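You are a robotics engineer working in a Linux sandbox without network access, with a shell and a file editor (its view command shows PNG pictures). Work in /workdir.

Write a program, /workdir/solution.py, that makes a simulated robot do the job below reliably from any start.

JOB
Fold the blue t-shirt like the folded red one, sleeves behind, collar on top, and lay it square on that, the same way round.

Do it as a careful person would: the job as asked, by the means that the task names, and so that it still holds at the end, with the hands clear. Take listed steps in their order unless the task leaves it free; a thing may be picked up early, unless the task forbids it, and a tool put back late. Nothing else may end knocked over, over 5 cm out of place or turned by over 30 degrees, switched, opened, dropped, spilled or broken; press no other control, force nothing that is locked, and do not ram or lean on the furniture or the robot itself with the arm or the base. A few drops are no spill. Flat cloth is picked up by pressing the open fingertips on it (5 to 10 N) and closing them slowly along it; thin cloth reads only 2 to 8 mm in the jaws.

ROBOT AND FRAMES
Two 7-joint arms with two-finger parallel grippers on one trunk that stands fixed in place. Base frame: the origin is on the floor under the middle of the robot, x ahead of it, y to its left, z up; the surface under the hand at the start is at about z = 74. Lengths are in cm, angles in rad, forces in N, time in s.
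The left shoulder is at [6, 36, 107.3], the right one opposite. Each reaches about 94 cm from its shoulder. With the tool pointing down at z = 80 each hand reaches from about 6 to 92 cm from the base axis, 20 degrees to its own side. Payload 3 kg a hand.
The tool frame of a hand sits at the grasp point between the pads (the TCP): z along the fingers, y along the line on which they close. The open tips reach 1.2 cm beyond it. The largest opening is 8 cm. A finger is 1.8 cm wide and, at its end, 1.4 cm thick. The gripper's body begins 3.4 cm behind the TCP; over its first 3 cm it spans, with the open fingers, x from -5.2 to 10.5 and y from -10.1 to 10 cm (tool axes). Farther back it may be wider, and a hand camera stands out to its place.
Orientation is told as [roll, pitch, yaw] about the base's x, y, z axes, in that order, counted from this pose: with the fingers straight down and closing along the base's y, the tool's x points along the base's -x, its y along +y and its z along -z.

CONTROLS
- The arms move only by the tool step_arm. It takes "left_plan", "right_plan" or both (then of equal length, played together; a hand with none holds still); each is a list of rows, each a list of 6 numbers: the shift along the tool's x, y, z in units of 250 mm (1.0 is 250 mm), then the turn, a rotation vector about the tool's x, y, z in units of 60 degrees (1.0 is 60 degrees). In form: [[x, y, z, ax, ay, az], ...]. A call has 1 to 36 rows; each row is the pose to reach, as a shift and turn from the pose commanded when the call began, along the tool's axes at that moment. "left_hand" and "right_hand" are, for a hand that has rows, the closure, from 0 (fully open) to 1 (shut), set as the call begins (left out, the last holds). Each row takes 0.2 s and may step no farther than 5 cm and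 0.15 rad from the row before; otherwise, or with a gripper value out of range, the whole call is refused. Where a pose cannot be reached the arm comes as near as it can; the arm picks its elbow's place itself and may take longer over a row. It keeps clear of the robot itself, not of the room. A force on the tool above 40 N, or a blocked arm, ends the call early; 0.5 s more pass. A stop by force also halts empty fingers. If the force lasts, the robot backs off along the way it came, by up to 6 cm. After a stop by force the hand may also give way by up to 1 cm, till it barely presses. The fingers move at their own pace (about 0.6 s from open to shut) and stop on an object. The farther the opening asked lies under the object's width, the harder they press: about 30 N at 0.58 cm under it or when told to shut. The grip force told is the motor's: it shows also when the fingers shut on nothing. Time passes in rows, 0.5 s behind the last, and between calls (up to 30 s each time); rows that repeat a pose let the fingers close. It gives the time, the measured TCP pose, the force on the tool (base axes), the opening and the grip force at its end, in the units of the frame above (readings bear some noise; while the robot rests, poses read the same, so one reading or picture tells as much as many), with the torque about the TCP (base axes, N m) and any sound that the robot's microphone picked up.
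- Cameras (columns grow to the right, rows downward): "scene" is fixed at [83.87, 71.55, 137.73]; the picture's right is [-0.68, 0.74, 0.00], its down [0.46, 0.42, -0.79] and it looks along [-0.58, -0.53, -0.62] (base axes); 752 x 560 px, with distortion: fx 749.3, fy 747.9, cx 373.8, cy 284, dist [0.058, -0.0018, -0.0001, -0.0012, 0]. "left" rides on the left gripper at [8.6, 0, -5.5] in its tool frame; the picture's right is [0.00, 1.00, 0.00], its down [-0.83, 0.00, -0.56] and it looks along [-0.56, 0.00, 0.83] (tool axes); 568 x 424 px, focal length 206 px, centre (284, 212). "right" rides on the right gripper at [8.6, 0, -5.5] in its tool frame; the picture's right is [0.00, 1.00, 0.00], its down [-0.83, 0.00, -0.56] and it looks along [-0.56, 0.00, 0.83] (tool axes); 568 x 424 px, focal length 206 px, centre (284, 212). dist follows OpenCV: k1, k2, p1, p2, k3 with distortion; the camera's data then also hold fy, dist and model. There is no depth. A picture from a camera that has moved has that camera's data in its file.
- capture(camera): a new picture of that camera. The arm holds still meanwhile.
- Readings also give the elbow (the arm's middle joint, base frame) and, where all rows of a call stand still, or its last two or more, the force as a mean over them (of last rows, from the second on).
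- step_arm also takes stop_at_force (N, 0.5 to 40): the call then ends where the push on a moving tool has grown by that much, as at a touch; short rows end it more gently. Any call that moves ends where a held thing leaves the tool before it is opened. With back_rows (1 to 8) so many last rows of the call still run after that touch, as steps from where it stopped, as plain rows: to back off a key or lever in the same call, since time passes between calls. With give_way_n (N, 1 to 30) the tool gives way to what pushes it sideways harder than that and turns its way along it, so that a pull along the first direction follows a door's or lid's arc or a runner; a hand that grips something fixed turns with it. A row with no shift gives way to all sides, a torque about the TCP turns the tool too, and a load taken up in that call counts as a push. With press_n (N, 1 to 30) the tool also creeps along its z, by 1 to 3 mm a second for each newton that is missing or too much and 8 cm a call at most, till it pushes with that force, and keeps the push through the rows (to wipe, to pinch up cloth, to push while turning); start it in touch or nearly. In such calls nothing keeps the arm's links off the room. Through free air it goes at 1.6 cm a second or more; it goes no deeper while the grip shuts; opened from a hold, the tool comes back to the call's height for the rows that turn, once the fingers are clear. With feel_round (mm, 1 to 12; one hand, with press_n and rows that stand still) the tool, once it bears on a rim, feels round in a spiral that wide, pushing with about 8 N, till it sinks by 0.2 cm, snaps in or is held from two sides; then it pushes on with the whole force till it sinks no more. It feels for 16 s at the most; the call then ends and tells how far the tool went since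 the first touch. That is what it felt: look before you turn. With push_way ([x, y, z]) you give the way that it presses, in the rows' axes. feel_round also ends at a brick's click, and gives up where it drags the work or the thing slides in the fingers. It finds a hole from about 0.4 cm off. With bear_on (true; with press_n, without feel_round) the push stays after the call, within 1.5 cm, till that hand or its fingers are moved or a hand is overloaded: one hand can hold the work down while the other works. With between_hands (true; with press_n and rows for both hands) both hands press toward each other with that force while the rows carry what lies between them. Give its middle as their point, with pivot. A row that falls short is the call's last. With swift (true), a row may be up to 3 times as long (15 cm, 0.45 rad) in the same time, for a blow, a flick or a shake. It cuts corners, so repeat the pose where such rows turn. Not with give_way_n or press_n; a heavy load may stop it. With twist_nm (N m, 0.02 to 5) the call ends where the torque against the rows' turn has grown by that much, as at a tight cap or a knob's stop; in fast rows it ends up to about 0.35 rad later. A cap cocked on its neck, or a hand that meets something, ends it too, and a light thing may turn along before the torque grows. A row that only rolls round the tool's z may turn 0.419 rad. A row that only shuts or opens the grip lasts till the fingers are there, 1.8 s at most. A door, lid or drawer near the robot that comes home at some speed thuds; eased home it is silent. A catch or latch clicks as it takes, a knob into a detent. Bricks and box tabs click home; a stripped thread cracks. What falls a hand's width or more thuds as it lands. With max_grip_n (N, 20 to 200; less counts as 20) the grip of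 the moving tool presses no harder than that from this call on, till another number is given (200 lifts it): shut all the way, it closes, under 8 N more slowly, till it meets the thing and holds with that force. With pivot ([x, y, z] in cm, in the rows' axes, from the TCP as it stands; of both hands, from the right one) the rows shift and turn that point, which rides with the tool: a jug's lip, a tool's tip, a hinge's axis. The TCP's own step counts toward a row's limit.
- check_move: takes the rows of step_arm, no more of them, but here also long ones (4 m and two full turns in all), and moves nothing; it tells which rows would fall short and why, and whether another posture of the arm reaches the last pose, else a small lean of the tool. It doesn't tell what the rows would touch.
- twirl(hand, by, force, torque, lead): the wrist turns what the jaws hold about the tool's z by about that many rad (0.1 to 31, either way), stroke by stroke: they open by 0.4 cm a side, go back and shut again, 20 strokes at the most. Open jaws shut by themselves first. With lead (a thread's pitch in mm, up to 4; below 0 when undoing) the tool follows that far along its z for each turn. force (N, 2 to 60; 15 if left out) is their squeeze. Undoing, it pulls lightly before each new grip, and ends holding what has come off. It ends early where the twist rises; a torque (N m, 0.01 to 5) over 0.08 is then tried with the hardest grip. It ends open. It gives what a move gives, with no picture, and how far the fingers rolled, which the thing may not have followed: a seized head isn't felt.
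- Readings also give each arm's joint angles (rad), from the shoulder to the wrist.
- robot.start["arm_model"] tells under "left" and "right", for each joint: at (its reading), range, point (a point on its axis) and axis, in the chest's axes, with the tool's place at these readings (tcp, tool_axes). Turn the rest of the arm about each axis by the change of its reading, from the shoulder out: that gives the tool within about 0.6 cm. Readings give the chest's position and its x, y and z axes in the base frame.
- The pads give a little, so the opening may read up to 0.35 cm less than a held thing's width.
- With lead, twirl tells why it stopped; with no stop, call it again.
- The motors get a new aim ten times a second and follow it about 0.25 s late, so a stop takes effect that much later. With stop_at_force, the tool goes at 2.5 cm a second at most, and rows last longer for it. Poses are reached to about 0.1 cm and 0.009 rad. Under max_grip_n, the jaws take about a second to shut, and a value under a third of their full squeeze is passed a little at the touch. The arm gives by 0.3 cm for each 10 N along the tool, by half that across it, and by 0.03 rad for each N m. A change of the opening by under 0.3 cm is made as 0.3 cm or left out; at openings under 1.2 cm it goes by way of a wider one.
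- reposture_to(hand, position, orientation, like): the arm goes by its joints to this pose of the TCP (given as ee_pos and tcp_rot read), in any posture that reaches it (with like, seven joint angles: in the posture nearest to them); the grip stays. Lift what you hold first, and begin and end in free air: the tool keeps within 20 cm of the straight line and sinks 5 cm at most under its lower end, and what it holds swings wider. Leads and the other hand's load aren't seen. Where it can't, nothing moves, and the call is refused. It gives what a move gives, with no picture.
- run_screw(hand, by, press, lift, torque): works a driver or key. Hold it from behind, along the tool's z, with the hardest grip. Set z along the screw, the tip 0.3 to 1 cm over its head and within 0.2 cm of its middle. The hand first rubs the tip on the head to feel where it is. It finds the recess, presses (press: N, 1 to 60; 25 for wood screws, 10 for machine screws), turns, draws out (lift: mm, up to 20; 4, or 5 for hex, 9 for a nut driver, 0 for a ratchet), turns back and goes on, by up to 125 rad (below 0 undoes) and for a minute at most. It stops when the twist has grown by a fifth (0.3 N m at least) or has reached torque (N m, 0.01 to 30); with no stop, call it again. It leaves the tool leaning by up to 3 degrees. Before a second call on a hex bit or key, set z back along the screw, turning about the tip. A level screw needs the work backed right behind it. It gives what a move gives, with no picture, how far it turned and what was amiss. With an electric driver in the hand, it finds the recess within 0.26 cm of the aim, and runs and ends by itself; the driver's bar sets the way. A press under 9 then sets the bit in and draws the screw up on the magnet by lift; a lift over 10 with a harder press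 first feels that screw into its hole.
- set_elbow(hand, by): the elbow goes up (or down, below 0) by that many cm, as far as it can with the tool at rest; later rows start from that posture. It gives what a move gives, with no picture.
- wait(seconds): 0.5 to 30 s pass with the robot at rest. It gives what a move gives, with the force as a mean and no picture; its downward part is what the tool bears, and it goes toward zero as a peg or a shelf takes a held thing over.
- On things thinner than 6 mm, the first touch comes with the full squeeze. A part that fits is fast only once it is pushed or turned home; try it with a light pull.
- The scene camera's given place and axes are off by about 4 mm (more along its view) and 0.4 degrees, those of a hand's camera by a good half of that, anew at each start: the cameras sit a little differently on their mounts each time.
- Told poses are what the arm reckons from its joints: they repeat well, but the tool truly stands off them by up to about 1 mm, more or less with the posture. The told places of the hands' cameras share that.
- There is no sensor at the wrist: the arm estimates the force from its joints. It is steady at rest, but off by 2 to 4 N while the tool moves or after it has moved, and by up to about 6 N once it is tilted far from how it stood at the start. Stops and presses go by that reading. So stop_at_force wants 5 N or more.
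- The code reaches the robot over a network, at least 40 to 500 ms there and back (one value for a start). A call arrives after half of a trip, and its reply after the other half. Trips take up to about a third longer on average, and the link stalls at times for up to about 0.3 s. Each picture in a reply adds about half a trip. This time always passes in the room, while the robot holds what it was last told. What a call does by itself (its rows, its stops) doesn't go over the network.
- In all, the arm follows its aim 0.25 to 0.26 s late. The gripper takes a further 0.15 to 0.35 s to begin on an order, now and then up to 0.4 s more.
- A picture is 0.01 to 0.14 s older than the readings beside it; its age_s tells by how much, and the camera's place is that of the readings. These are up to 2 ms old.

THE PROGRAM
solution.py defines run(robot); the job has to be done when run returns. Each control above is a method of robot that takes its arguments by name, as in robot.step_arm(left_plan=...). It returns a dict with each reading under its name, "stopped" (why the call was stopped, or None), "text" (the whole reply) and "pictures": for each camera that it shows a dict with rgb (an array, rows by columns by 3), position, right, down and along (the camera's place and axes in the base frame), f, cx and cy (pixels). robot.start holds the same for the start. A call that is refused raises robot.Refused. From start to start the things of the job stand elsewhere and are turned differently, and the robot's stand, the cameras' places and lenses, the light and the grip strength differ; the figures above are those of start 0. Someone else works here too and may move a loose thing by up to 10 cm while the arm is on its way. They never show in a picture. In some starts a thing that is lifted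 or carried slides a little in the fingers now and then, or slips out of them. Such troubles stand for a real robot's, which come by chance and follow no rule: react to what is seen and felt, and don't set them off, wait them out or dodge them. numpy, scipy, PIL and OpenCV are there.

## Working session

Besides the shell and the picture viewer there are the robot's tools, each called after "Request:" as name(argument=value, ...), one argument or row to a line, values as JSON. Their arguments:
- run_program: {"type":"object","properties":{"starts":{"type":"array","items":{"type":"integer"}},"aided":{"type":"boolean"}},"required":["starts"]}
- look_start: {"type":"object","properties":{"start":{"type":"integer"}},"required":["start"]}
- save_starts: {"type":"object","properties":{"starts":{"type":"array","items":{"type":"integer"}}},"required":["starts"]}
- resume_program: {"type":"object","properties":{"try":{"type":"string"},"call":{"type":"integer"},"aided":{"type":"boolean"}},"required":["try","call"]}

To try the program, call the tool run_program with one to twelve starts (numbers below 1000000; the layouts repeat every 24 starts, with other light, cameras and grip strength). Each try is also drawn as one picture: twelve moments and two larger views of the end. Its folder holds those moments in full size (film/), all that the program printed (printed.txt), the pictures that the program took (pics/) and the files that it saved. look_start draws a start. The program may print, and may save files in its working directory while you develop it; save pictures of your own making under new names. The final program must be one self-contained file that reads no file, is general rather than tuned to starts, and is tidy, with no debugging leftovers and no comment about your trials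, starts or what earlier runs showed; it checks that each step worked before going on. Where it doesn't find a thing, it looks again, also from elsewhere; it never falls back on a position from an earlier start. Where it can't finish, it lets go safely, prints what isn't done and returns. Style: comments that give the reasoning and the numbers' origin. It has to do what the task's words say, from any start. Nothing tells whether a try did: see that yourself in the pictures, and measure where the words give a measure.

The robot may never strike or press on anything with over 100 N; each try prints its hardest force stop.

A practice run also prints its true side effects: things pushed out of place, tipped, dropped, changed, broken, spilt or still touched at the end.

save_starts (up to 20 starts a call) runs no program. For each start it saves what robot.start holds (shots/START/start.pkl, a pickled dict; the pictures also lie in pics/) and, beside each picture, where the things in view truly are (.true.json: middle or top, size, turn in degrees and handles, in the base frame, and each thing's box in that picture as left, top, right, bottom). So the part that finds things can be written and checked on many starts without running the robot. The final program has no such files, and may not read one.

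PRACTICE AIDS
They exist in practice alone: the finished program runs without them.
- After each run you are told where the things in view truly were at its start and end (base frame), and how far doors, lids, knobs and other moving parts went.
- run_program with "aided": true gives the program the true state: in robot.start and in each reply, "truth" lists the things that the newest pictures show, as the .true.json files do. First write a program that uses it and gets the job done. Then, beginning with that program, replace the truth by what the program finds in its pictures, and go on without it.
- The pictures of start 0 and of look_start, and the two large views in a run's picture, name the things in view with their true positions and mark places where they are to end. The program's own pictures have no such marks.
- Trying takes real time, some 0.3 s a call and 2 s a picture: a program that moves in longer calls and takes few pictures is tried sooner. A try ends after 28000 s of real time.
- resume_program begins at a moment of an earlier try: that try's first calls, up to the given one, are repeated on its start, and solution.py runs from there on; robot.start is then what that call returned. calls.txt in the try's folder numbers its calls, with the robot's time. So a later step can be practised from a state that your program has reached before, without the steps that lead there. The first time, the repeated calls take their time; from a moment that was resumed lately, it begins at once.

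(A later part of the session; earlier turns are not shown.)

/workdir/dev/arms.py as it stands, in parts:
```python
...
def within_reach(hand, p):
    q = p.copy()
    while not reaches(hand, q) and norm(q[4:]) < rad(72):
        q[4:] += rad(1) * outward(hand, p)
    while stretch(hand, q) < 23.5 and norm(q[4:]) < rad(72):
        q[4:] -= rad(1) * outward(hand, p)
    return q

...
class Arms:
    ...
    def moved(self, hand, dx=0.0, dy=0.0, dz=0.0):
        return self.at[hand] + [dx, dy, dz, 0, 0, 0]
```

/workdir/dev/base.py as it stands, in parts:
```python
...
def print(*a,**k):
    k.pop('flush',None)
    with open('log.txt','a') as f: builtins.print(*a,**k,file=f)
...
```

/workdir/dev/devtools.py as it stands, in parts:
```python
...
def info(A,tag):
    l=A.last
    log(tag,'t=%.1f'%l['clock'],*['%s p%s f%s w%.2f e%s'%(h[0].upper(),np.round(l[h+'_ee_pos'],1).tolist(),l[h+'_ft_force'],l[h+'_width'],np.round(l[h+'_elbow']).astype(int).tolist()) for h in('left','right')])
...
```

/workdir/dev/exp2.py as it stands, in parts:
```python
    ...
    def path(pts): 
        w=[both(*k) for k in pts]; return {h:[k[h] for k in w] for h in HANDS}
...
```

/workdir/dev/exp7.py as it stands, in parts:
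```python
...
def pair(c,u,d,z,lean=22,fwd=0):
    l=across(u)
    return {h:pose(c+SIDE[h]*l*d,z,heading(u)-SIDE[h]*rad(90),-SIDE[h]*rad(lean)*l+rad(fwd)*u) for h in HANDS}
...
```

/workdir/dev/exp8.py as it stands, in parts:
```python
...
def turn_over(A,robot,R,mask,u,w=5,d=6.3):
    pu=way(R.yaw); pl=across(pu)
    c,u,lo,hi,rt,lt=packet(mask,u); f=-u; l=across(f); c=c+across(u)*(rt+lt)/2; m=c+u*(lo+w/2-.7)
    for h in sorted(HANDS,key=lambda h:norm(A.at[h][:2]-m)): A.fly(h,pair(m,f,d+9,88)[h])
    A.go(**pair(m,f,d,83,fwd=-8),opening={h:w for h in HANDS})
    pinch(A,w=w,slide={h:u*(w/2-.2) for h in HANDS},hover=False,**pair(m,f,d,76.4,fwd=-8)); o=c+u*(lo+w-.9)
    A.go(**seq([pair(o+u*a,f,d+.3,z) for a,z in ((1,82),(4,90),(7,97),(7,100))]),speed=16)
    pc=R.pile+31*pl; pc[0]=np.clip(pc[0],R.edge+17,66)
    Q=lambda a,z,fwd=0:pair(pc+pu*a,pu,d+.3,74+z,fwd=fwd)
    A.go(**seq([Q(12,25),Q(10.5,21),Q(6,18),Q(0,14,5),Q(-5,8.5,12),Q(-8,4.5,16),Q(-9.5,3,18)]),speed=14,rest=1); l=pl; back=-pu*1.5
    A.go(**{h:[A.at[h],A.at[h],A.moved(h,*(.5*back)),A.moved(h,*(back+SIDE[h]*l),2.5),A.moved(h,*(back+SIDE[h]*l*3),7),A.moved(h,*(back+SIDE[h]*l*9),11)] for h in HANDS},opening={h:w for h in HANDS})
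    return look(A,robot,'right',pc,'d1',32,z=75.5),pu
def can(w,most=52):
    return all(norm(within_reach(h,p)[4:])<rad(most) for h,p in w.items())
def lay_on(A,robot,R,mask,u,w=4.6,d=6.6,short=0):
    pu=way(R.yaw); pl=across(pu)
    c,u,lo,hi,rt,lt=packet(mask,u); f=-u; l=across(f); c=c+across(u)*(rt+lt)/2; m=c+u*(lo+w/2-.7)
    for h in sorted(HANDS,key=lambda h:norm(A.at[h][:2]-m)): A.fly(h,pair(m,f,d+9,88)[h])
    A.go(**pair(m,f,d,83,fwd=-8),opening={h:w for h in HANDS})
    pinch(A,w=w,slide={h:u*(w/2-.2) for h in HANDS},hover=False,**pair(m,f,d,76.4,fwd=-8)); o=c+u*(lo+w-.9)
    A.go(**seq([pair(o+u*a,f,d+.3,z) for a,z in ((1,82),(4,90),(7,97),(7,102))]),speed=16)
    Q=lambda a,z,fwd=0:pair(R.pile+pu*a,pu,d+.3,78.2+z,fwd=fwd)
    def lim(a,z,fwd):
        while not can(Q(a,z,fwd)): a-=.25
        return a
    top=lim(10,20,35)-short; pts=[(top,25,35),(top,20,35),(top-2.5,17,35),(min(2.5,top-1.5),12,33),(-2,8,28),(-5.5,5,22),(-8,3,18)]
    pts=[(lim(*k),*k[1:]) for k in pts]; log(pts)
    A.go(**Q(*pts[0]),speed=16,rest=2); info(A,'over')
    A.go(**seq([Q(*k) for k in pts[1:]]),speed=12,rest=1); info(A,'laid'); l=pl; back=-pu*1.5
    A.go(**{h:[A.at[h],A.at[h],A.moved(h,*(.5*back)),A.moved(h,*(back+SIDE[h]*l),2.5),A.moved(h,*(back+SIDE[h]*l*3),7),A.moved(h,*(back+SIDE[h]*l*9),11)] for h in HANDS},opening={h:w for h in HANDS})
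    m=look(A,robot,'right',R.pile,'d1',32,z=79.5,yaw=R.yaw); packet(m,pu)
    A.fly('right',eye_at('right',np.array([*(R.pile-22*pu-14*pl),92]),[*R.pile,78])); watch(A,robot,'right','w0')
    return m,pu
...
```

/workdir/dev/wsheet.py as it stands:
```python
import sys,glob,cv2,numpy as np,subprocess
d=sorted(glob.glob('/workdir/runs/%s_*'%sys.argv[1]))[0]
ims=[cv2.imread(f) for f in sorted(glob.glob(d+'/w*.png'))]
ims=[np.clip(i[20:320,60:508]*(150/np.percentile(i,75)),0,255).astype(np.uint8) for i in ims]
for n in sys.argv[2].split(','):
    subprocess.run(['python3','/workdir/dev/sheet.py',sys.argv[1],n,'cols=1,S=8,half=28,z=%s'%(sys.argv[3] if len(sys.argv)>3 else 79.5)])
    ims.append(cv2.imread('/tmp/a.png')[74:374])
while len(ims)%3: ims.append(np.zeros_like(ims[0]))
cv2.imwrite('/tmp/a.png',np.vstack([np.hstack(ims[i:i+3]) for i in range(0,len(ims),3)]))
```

```bash
cd /workdir; cut -c1-250 runs/020_start5/log.txt; python3 dev/wsheet.py 020 t0,d1
```

```text
c1 t 172.6
packet [65.6, 7.9] 0.0 22.25 18.75 0.9
pressed 76.57
twisted 76.34
t0 t 189.9
cmd -198.0
packet [59.5, 7.5] 169.16 23.09 18.24 0.91
packet [59.5, 7.5] 169.16 23.09 18.24 0.91
  pinch left [68.3, 12.1, 76.0] z 75.96 lean [-11.9, -19.9] w 0.75 right [65.9, -0.5, 76.0] z 76.01 lean [-3.5, 22.7] w 0.65
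[(1.75, 25, 35), (1.75, 20, 35), (-0.75, 17, 35), (0.25, 12, 33), (-2, 8, 28), (-5.5, 5, 22), (-8, 3, 18)]
over t=209.6 L p[75.3, -24.3, 103.0] f[-2.7, -1.9, -1.6] w0.68 e[29, 15, 116] R p[75.8, -38.1, 102.5] f[-0.8, 4.3, -0.3] w0.61 e[23, -40, 135]
laid t=213.2 L p[65.5, -24.6, 81.3] f[0.0, -1.6, 2.5] w0.68 e[30, 14, 113] R p[66.1, -38.3, 80.8] f[3.1, 3.9, 5.5] w0.65 e[29, -42, 130]
d1 t 228.3
packet [71.8, -31.2] -1.94 18.99 19.96 0.82
```

View /tmp/a.png

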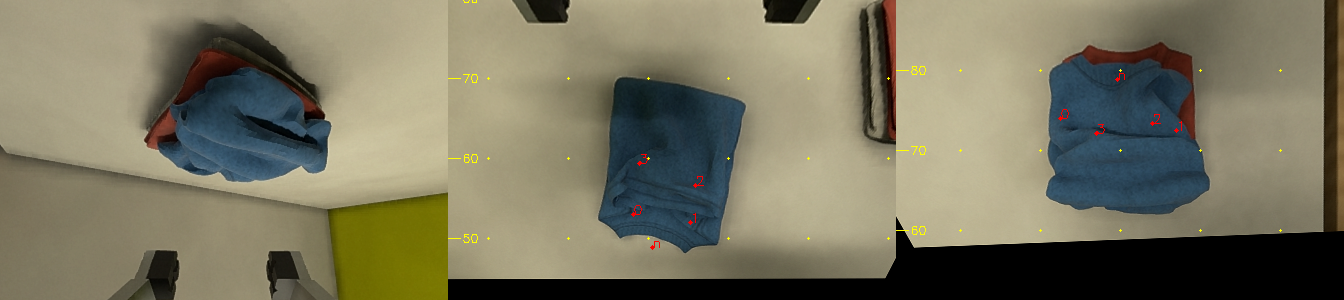

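```bash
cd /workdir; python3 - <<'E'
s=open('dev/exp8.py').read()
a=s.index("    top=lim(10,20,35)-short"); b=s.index("l=pl; back=-pu*1.5\n    A.go(**{h:[A.at[h],A.at[h],A.moved(h,*(.5*back)),A.moved(h,*(back+SIDE[h]*l),2.5),A.moved(h,*(back+SIDE[h]*l*3),7),A.moved(h,*(back+SIDE[h]*l*9),11)] for h in HANDS},opening={h:w for h in HANDS})\n    m=look")
s=s[:a]+'''    top=lim(10,20,35); pts=[(top-swing,23.5,35),(top,23.5,35),(top,17,35),(min(2,top-1),12.5,33),(-2,9,28),(-4.5,6.5,25),(-6.5,4.5,22),(-8,3,18)]
    pts=[(lim(*k),*k[1:]) for k in pts]; log(pts)
    ws=[{h:within_reach(h,p) for h,p in Q(*k).items()} for k in pts]
    for h in HANDS: ws[0][h][3:]=ws[1][h][3:]
    A.go(**ws[0],speed=16,rest=5); info(A,'over')
    A.go(**seq(ws[1:]),speed=74,rest=1); info(A,'laid'); '''+s[b:]
s=s.replace("short=0","swing=10")
open('dev/exp8.py','w').write(s)
E
python3 - <<'E'
import sys,json; sys.path.insert(0,'/workdir/dev')
from exp8 import *
out=[]
for n,L in enumerate(json.load(open('/workdir/dev/layouts.json'))):
    pu=way(rad(L['yaw'])); a=20
    while not can(pair(np.array(L['pile'][:2])+pu*a,pu,7,98.2,fwd=35)): a-=.25
    out.append('%d:%.1f'%(n,a))
print(*out)
E
```

```text
0:20.0 1:11.2 2:13.0 3:8.0 4:20.0 5:1.8 6:19.5 7:3.0 8:20.0 9:10.8 10:20.0 11:4.8 12:-0.2 13:20.0 14:5.5 15:20.0 16:18.2 17:20.0 18:-2.2 19:20.0 20:4.0 21:9.5 22:20.0 23:0.8
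```

Request:
resume_program(
  try="011_start5",
  call=82,
  aided=true,
)

```text
start 5: the program ran to its end; ended at 226 s after 24 calls; force stops 0; side effects: none; picture: runs/021_start5/film.png
truly, at the start (base frame, cm): blue t-shirt middle [69.5, 9.6, 76.8], its own corners (two of the hem, then the upper outer ends) [[65.8, 6.0, 74.2], [67.0, 12.0, 74.2], [62.9, 13.4, 75.0], [72.0, 3.1, 74.1]], the middle of its top edge [75.0, 12.4, 75.5], 20% lying open; folded red t-shirt middle [73.7, -31.2, 77.1], turned -88.0 degrees; folded cream t-shirt middle [74.7, -30.7, 75.0], turned -90.0 degrees
truly, at the end (base frame, cm): blue t-shirt middle [72.6, -31.1, 80.0], its own corners (two of the hem, then the upper outer ends) [[77.9, -23.2, 79.1], [76.6, -37.5, 78.8], [78.1, -35.1, 79.1], [75.2, -27.3, 78.6]], the middle of its top edge [80.2, -29.7, 78.3], 25% lying open; folded red t-shirt middle [73.7, -31.2, 77.1], turned -88.0 degrees; folded cream t-shirt middle [74.7, -30.7, 75.0], turned -90.0 degrees
```

```bash
cd /workdir; cut -c1-250 runs/021_start5/log.txt | tail -7; python3 dev/wsheet.py 021 d1
```

```text
packet [59.5, 7.4] 169.38 23.11 18.23 0.91
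  pinch left [68.3, 12.1, 76.0] z 75.99 lean [-12.0, -19.9] w 0.75 right [66.0, -0.4, 76.0] z 75.97 lean [-3.6, 22.9] w 0.65
[(-8.25, 23.5, 35), (1.75, 23.5, 35), (1.5, 17, 35), (0.75, 12.5, 33), (-2, 9, 28), (-4.5, 6.5, 25), (-6.5, 4.5, 22), (-8, 3, 18)]
over t=209.3 L p[65.2, -24.7, 101.6] f[-0.6, -2.5, -0.5] w0.68 e[23, 14, 124] R p[65.7, -38.4, 101.2] f[0.0, 1.6, 0.5] w0.63 e[17, -37, 138]
laid t=211.8 L p[65.4, -24.6, 81.2] f[0.5, -1.1, 2.1] w0.68 e[29, 14, 113] R p[65.9, -38.3, 80.9] f[2.3, 1.6, 4.5] w0.65 e[29, -40, 130]
d1 t 222.6
packet [72.9, -31.3] 1.43 20.47 19.04 0.92
```

View /tmp/a.png

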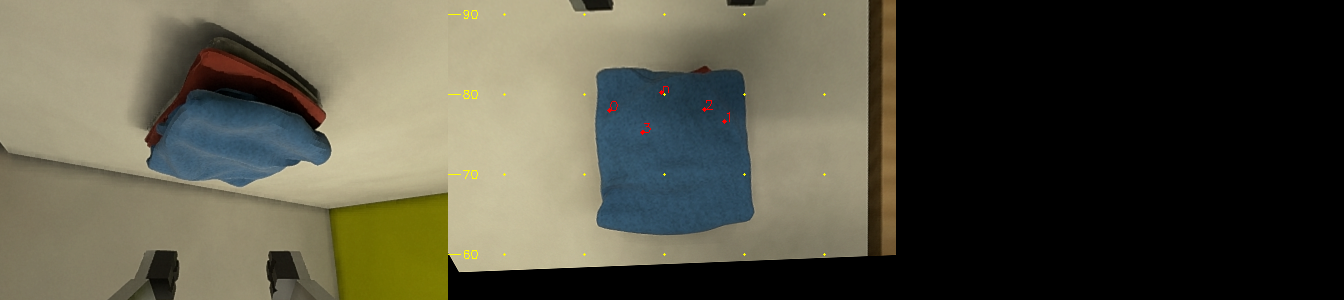

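```bash
cd /workdir; python3 - <<'E'
import pickle,cv2,numpy as np
ims=[]
for f in ('019_start5/c1','019_start5/t0','019_start5/d1','021_start5/d1'):
    p=pickle.load(open(f'runs/{f}.pkl','rb')); t=[t for t in p['truth'] if t['name'].startswith('blue')][0]; print(f,t['top_z'],t['centre'],t['lies_open'])
    ims.append(cv2.resize(np.clip(p['rgb'][50:250,184:384]*1.7,0,255).astype(np.uint8),None,fx=1.9,fy=1.9,interpolation=cv2.INTER_CUBIC))
print([t for t in p['truth'] if not t['name'].startswith('blue')])
f=cv2.imread('runs/021_start5/film.png'); print(f.shape)
cv2.imwrite('/tmp/a.png',np.vstack([np.hstack(ims)[...,::-1],cv2.resize(f[int(f.shape[0]*.5):],(1520,int(f.shape[0]*.5*1520/f.shape[1])))]))
E
```

```text
019_start5/c1 78.5 [64.5, 8.5, 75.3] 0.29
019_start5/t0 78.0 [60.7, 7.0, 75.2] 0.29
019_start5/d1 78.1 [64.0, 0.3, 75.5] 0.3
021_start5/d1 82.5 [72.6, -31.1, 80.0] 0.25
[{'name': 'folded red t-shirt', 'centre': [73.7, -31.2, 77.1], 'size': [18.9, 22.9, 2.1], 'yaw': -88.0, 'tilt': 0, 'foot_top_z': [76.1, 78.2]}, {'name': 'folded cream t-shirt', 'centre': [74.7, -30.7, 75.0], 'size': [18.9, 22.9, 2.1], 'yaw': -90.0, 'tilt': 0, 'foot_top_z': [73.8, 76.2]}]
(1000, 1280, 3)
```

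View /tmp/a.png

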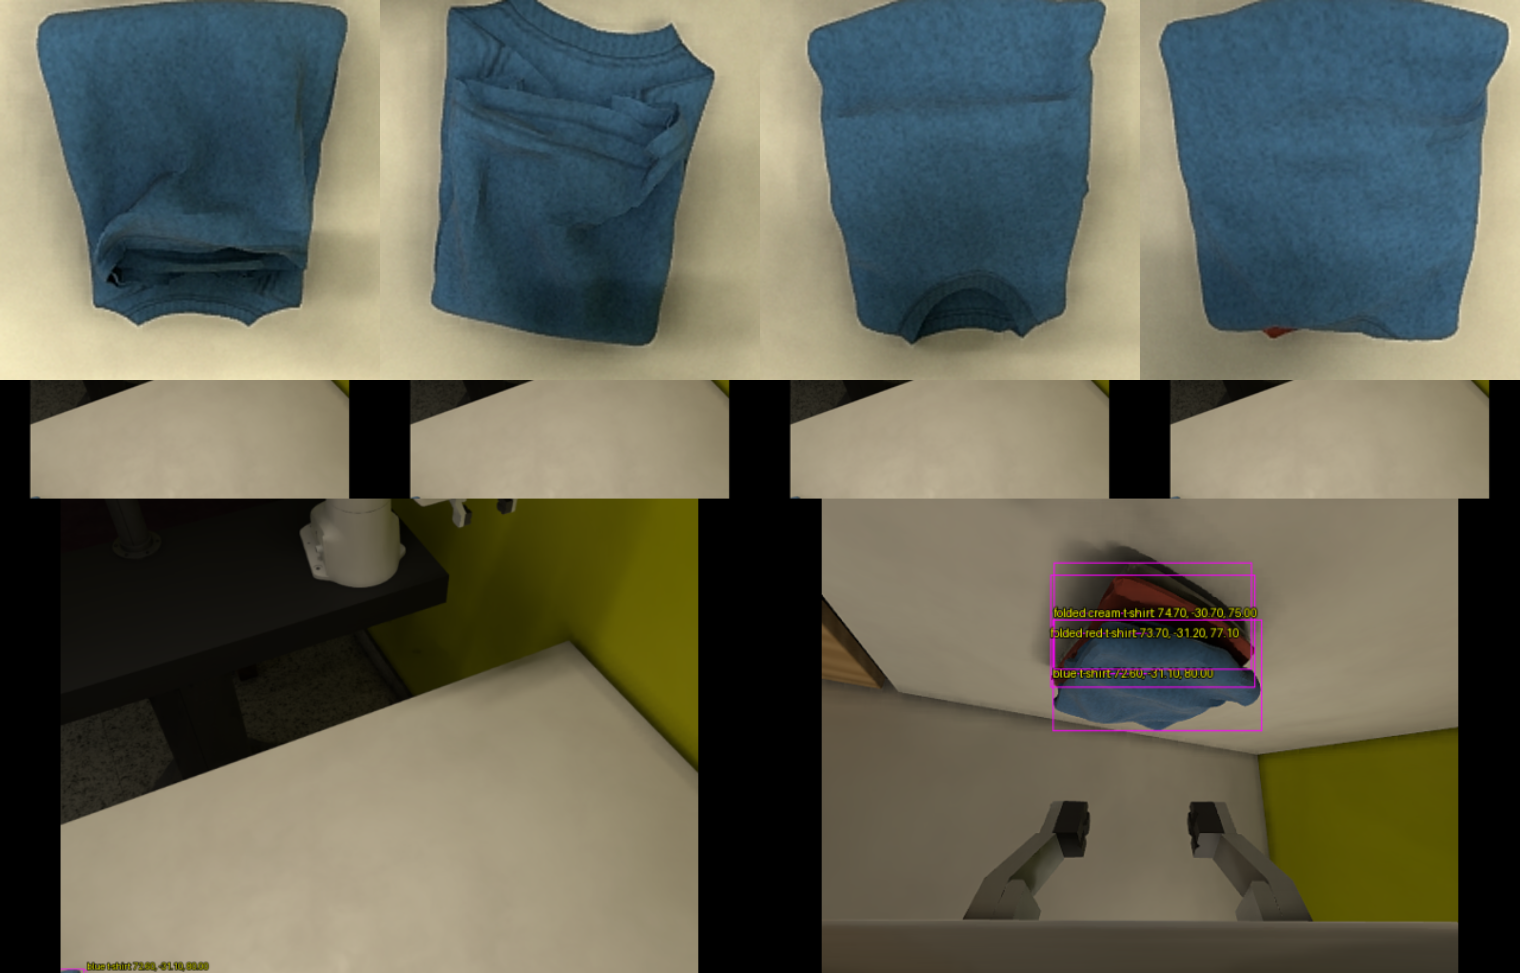

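```bash
cd /workdir; ls runs; cat dev/arms.py; cat dev/eyes.py
```

```text
002_start1
004_start0
005_start1
005_start14
005_start3
005_start9
006_start1
006_start10
006_start13
006_start14
006_start16
006_start17
006_start19
006_start20
006_start21
006_start3
006_start6
006_start9
007_start1
007_start10
007_start13
007_start14
007_start16
007_start17
007_start19
007_start20
007_start3
007_start4
007_start6
007_start9
008_start0
008_start1
008_start13
008_start15
008_start16
008_start18
008_start2
008_start23
008_start3
008_start6
008_start8
008_start9
009_start1
009_start10
009_start11
009_start12
009_start2
009_start3
009_start4
009_start5
009_start6
009_start7
009_start8
009_start9
010_start1
010_start10
010_start11
010_start16
010_start2
010_start3
010_start4
010_start5
010_start6
010_start7
010_start8
010_start9
011_start5
012_start6
013_start5
014_start5
015_start5
016_start5
017_start0
017_start1
017_start10
017_start11
017_start12
017_start13
017_start2
017_start21
017_start23
017_start3
017_start5
017_start8
018_start1
018_start5
019_start5
020_start5
021_start5
import numpy as np, cv2
from scipy.spatial.transform import Rotation
HANDS = ("left", "right")
SIDE = {"left": 1.0, "right": -1.0}
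OTHER = {"left": "right", "right": "left"}
SHOULDER = {"left": np.array([6.0, 36.0, 107.3]), "right": np.array([6.0, -36.0, 107.3])}
TABLE = 74.0
DOWN = np.diag([-1.0, 1.0, -1.0])
CAMERA = np.array([8.6, 0.0, -5.5])
BODY = np.array([[x, y, -3.4] for x, y in ((3, 10.1), (3, -10.1), (-3, 10.1), (-3, -10.1),
                                           (10.5, 2), (10.5, -2), (-5.2, 3), (-5.2, -3))])
rad = np.radians
norm = np.linalg.norm

def unit(v):
    v = np.asarray(v, float)
    return v / max(norm(v), 1e-9)

def heading(v):
    return float(np.arctan2(v[1], v[0]))

def way(angle):
    return np.array([np.cos(angle), np.sin(angle)])

def across(v):
    return np.array([-v[1], v[0]])

def wrap(angle, near=0.0, period=2 * np.pi):
    return (angle - near + period / 2) % period - period / 2 + near

def pose(xy, z, yaw, lean=(0.0, 0.0)):
    return np.array([xy[0], xy[1], z, yaw, lean[0], lean[1]], float)

def axes(p):
    return (Rotation.from_rotvec([p[5], -p[4], 0]) * Rotation.from_rotvec([0, 0, p[3]])).as_matrix() @ DOWN

def outward(hand, xy):
    return unit(np.asarray(xy[:2]) - SHOULDER[hand][:2])

def stretch(hand, p):
    z = axes(p)[:, 2]
    flange = p[:3] - 20.7 * z - SHOULDER[hand]
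    along = flange @ z
    return np.hypot(norm(flange - along * z) - 8.8, along)

def reaches(hand, p, limit=70.3):
    return stretch(hand, p) < limit

def within_reach(hand, p):
    q = p.copy()
    while not reaches(hand, q) and norm(q[4:]) < rad(72):
        q[4:] += rad(1) * outward(hand, p)
    while stretch(hand, q) < 23.5 and norm(q[4:]) < rad(72):
        q[4:] -= rad(1) * outward(hand, p)
    return q

def elbow_up(hand, p):
    z = axes(p)[:, 2]
    flange = p[:3] - 20.7 * z - SHOULDER[hand]
    wrist = flange - 8.8 * unit(flange - (flange @ z) * z)
    upper, fore, d = 32.66, 39.28, np.clip(norm(wrist), 22.0, 71.0)
    bend = np.pi + 0.467 - np.arccos((upper ** 2 + fore ** 2 - d ** 2) / (2 * upper * fore))
    dip = np.arccos(wrist[2] / norm(wrist)) - np.arccos((upper ** 2 + d ** 2 - fore ** 2) / (2 * upper * d)) - 0.255
    az = heading(wrist)
    return [-SIDE[hand] * az, dip, 0.0, bend, 0.0, np.pi - dip - bend - p[4:] @ way(az), SIDE[hand] * (p[3] - az)]

def lowest(p):
    return p[2] + (BODY @ axes(p).T)[:, 2].min()

class Stopped(Exception):
    pass

class Arms:
    def __init__(self, robot):
        self.robot, self.last = robot, robot.start
        if "left_ee_pos" not in self.last: self.last = robot.wait(seconds=.5)
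        self.at = {h: pose((0, 0), 0, 0) for h in HANDS}
        self.read_poses(HANDS)

    def read_poses(self, hands):
        for h in hands:
            R = Rotation.from_euler("xyz", self.last[h + "_tcp_rot"]).as_matrix()
            f = -R[:, 2]
            lean = np.arccos(np.clip(-f[2], -1, 1)) * unit(f[:2])
            flat = Rotation.from_rotvec([lean[1], -lean[0], 0]).as_matrix().T @ R
            self.at[h] = np.array([*self.last[h + "_ee_pos"], wrap(heading(flat[:, 0]), self.at[h][3]), *lean])

    def width(self, hand):
        return self.last[hand + "_width"]

    def go(self, speed=22.0, opening=None, rest=0, **named):
        ways = {h: np.atleast_2d(named.pop(h)) for h in HANDS if h in named}
        swift = speed > 24.0
        step, turn = speed * 0.2, (0.36 if swift else 0.14)
        rows = {h: [self.at[h]] for h in ways}
        for k in range(max(len(w) for w in ways.values())):
            ends = {h: (rows[h][-1], within_reach(h, w[min(k, len(w) - 1)])) for h, w in ways.items()}
            n = max(max(norm(b[:3] - a[:3]) / step, 1.03 * norm(b[3:] - a[3:]) / turn) for a, b in ends.values())
            n = max(1, int(np.ceil(n - 1e-6)))
            while True:
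                leg = {h: [a] + [within_reach(h, a + (b - a) * i / n) for i in range(1, n + 1)] for h, (a, b) in ends.items()}
                for l in leg.values():
                    l[:] = [l[0] + (l[-1] - l[0]) * i / n for i in range(n + 1)] if n > 24 else l
                if all(Rotation.from_matrix(axes(p).T @ axes(q)).magnitude() < turn + 0.005
                       for l in leg.values() for p, q in zip(l, l[1:])):
                    break
                n += 1
            for h in ways:
                rows[h] += leg[h][1:]
        rows = {h: r[1:] + [r[-1]] * rest for h, r in rows.items()}
        if swift:
            named["swift"] = True
        for h, w in (opening or {}).items():
            named[h + "_hand"] = 1.0 - w / 8.0
        for i in range(0, len(next(iter(rows.values()))), 36):
            plans = {}
            for h, r in rows.items():
                R = axes(self.at[h])
                plans[h + "_plan"] = [[*map(float, R.T @ (p[:3] - self.at[h][:3]) / 25.0),
                                       *map(float, Rotation.from_matrix(R.T @ axes(p)).as_rotvec() / rad(60))]
                                      for p in r[i:i + 36]]
            self.last = self.robot.step_arm(**plans, **named)
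            for h, r in rows.items():
                self.at[h] = r[i:i + 36][-1].copy()
            miss = max(norm(self.at[h][:3] - self.last[h + "_ee_pos"]) for h in rows)
            why = self.last["stopped"]
            if why or miss > 1.0 or "press_n" in named:
                want = {h: self.at[h].round(1) for h in rows}
                self.read_poses(rows)
                if why and "as was asked" in why:
                    return True
                if why or ("press_n" not in named and miss > 2.0):
                    raise Stopped((why or "the arm fell short") + str(want) )
        return False

    def fly(self, hand, p):
        p = within_reach(hand, p)
        try:
            self.last = self.robot.reposture_to(
                hand=hand, position=p[:3].tolist(), like=[float(q) for q in elbow_up(hand, p)],
                orientation=Rotation.from_matrix(axes(p) @ DOWN).as_euler("xyz").tolist())
        except self.robot.Refused:
            print("refused", hand, p.round(1))
            return self.go(**{hand: p})
        self.at[hand] = p
        if self.last["stopped"] or norm(p[:3] - self.last[hand + "_ee_pos"]) > 1.0:
            self.read_poses([hand])
            raise Stopped(str(self.last["stopped"]) + " fly " + str(p.round(1)))

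    def moved(self, hand, dx=0.0, dy=0.0, dz=0.0):
        return self.at[hand] + [dx, dy, dz, 0, 0, 0]
from arms import *
PX = 4.0
X_FAR, Y_LEFT, MAP = 120.0, 100.0, (440, 720)
FREE_ROWS = 0.62

def to_xy(cells):
    cells = np.asarray(cells, float)
    return np.stack([X_FAR - cells[..., 1] / PX, Y_LEFT - cells[..., 0] / PX], -1)

def to_cell(xy):
    xy = np.asarray(xy, float)
    return np.stack([Y_LEFT - xy[..., 1], X_FAR - xy[..., 0]], -1) * PX

GRID = to_xy(np.stack(np.meshgrid(np.arange(MAP[1]), np.arange(MAP[0])), -1))

def project(picture, points):
    d = np.asarray(points, float) - picture["position"]
    depth = np.maximum(d @ picture["along"], 1e-3)
    x, y = d @ picture["right"] / depth, d @ picture["down"] / depth
    if "dist" in picture:
        k1, k2, p1, p2, k3 = picture["dist"]
        r2 = np.minimum(x * x + y * y, 4.0)
        g = 1 + k1 * r2 + k2 * r2 ** 2 + k3 * r2 ** 3
        x, y = x * g + 2 * p1 * x * y + p2 * (r2 + 2 * x * x), y * g + p1 * (r2 + 2 * y * y) + 2 * p2 * x * y
    return np.stack([picture["f"] * x + picture["cx"], picture.get("fy", picture["f"]) * y + picture["cy"]], -1)

def plan_view(picture, z, grid=GRID):
    uv = np.clip(project(picture, np.dstack([grid, np.full(grid.shape[:2], z)])), -9, 9999).astype(np.float32)
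    rgb = cv2.remap(np.asarray(picture["rgb"], np.float32), uv, None, cv2.INTER_LINEAR)
    rows, columns = picture["rgb"].shape[:2]
    seen = (uv >= 1).all(-1) & (uv[..., 0] < columns - 2) & (uv[..., 1] < FREE_ROWS * rows)
    return rgb, seen

def disc(radius):
    n = 2 * int(round(radius * PX)) + 1
    return cv2.getStructuringElement(cv2.MORPH_ELLIPSE, (n, n))

def largest(mask):
    n, labels, stats, _ = cv2.connectedComponentsWithStats(mask.astype(np.uint8))
    return labels == 1 + np.argmax(stats[1:, 4]) if n > 1 else np.zeros(mask.shape, bool)

def blue_mask(rgb, seen):
    r, g, b = cv2.GaussianBlur(rgb, (0, 0), 0.8).transpose(2, 0, 1)
    mask = ((b - r) / (b + r + 10) > 0.13) & (b > g) & seen
    return largest(cv2.morphologyEx(mask.astype(np.uint8), cv2.MORPH_OPEN, disc(0.3)))

def resample(corners, step):
    ring = np.vstack([corners, corners[:1]])
    run = np.r_[0, np.cumsum(norm(np.diff(ring, axis=0), axis=1))]
    at = np.arange(step / 2, run[-1], step)
    return np.stack([np.interp(at, run, ring[:, k]) for k in (0, 1)], -1), np.searchsorted(run, at) - 1

def normals(ring, span):
    t = np.roll(ring, -span, 0) - np.roll(ring, span, 0)
    turning = np.sign(cv2.contourArea(ring.astype(np.float32), True))
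    return turning * np.stack([t[:, 1], -t[:, 0]], -1) / np.maximum(norm(t, axis=1), 1e-9)[:, None]

def outline(mask):
    rings, _ = cv2.findContours(mask.astype(np.uint8), cv2.RETR_EXTERNAL, cv2.CHAIN_APPROX_NONE)
    ring = resample(to_xy(max(rings, key=len)[:, 0]), 0.5)[0]
    return ring, normals(ring, 3)

HALF = [("collar", 0.0, 1.4), ("collar", 4.8, 0.0), ("shoulder", 6.0, 1.0), ("shoulder", 13.0, 4.3), ("sleeve", 23.8, 10.7),
        ("sleeve", 19.2, 18.4), ("side", 15.6, 17.5), ("hem", 15.5, 42.5), ("hem", 0.0, 42.5)]
CORNERS = np.array([(-s, v) for _, v, s in HALF] + [(-s, -v) for _, v, s in HALF[-2:0:-1]])
EDGES = [(name, 1) for name, _, _ in HALF[:-1]] + [(name, -1) for name, _, _ in HALF[-2::-1]]
PATTERN, PATTERN_EDGE = resample(CORNERS, 1.0)
PATTERN_NORMALS = normals(PATTERN, 1)

def turned(points, angle):
    c, s = np.cos(angle), np.sin(angle)
    return np.asarray(points) @ np.array([[c, s], [-s, c]])

class Fit:
    def __init__(self, ring, facing, origin, angle):
        for gate in (3.0, 2.0, 1.5, 1.0, 1.0, 0.8, 0.8):
            p, n = origin + turned(PATTERN, angle), turned(PATTERN_NORMALS, angle)
            gap = norm(p[:, None] - ring, axis=2) + 9 * (n @ facing.T < 0.87)
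            self.hit = gap.min(1) < gate
            q, p, n = ring[gap.argmin(1)][self.hit], p[self.hit], n[self.hit]
            if len(p) < 8:
                break
            lever = p - p.mean(0)
            A = np.c_[n, (lever[:, 0] * n[:, 1] - lever[:, 1] * n[:, 0]) / 15]
            step = np.linalg.solve(A.T @ A + np.eye(3) * 0.3, A.T @ ((q - p) * n).sum(1))
            origin, angle = p.mean(0) + step[:2] + turned(origin - p.mean(0), step[2] / 15), angle + step[2] / 15
        self.origin, self.angle = origin, wrap(angle)
        self.up, self.left = way(angle), across(way(angle))

    def at(self, s, v):
        return self.origin - s * self.up + v * self.left

    def own(self, xy):
        d = np.asarray(xy) - self.origin
        return np.stack([-d @ self.up, d @ self.left], -1)

    def shows(self, name, *sides):
        return self.hit[[EDGES[e][0] == name and EDGES[e][1] in (sides or (1, -1)) for e in PATTERN_EDGE]].mean()

    def mask(self):
        out = np.zeros(MAP, np.uint8)
        cv2.fillPoly(out, [np.round(to_cell(self.origin + turned(CORNERS, self.angle))).astype(np.int32)], 1)
        return out

def fit_pattern(mask):
    ring, facing = outline(mask)
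    guesses = []
    for angle in rad(np.arange(0, 360, 6)):
        i, j = np.nonzero(turned(PATTERN_NORMALS, angle) @ facing.T > 0.97)
        middles = ring[j] - turned(PATTERN[i] - PATTERN.mean(0), angle)
        votes, xs, ys = np.histogram2d(*middles.T, bins=[c + np.arange(-40, 41) for c in ring.mean(0)])
        votes = cv2.GaussianBlur(votes, (0, 0), 1.0)
        a, b = np.unravel_index(votes.argmax(), votes.shape)
        guesses.append((votes.max(), np.array([xs[a], ys[b]]) + 0.5 - turned(PATTERN.mean(0), angle), angle))
    fits = [Fit(ring, facing, origin, angle) for _, origin, angle in sorted(guesses, key=lambda g: -g[0])[:16]]
    for fit in fits:
        fit.stray = (mask & (cv2.dilate(fit.mask(), disc(1.0)) == 0)).sum() / PX ** 2
    return max(fits, key=lambda fit: fit.hit.sum() - 0.1 * fit.stray)
```

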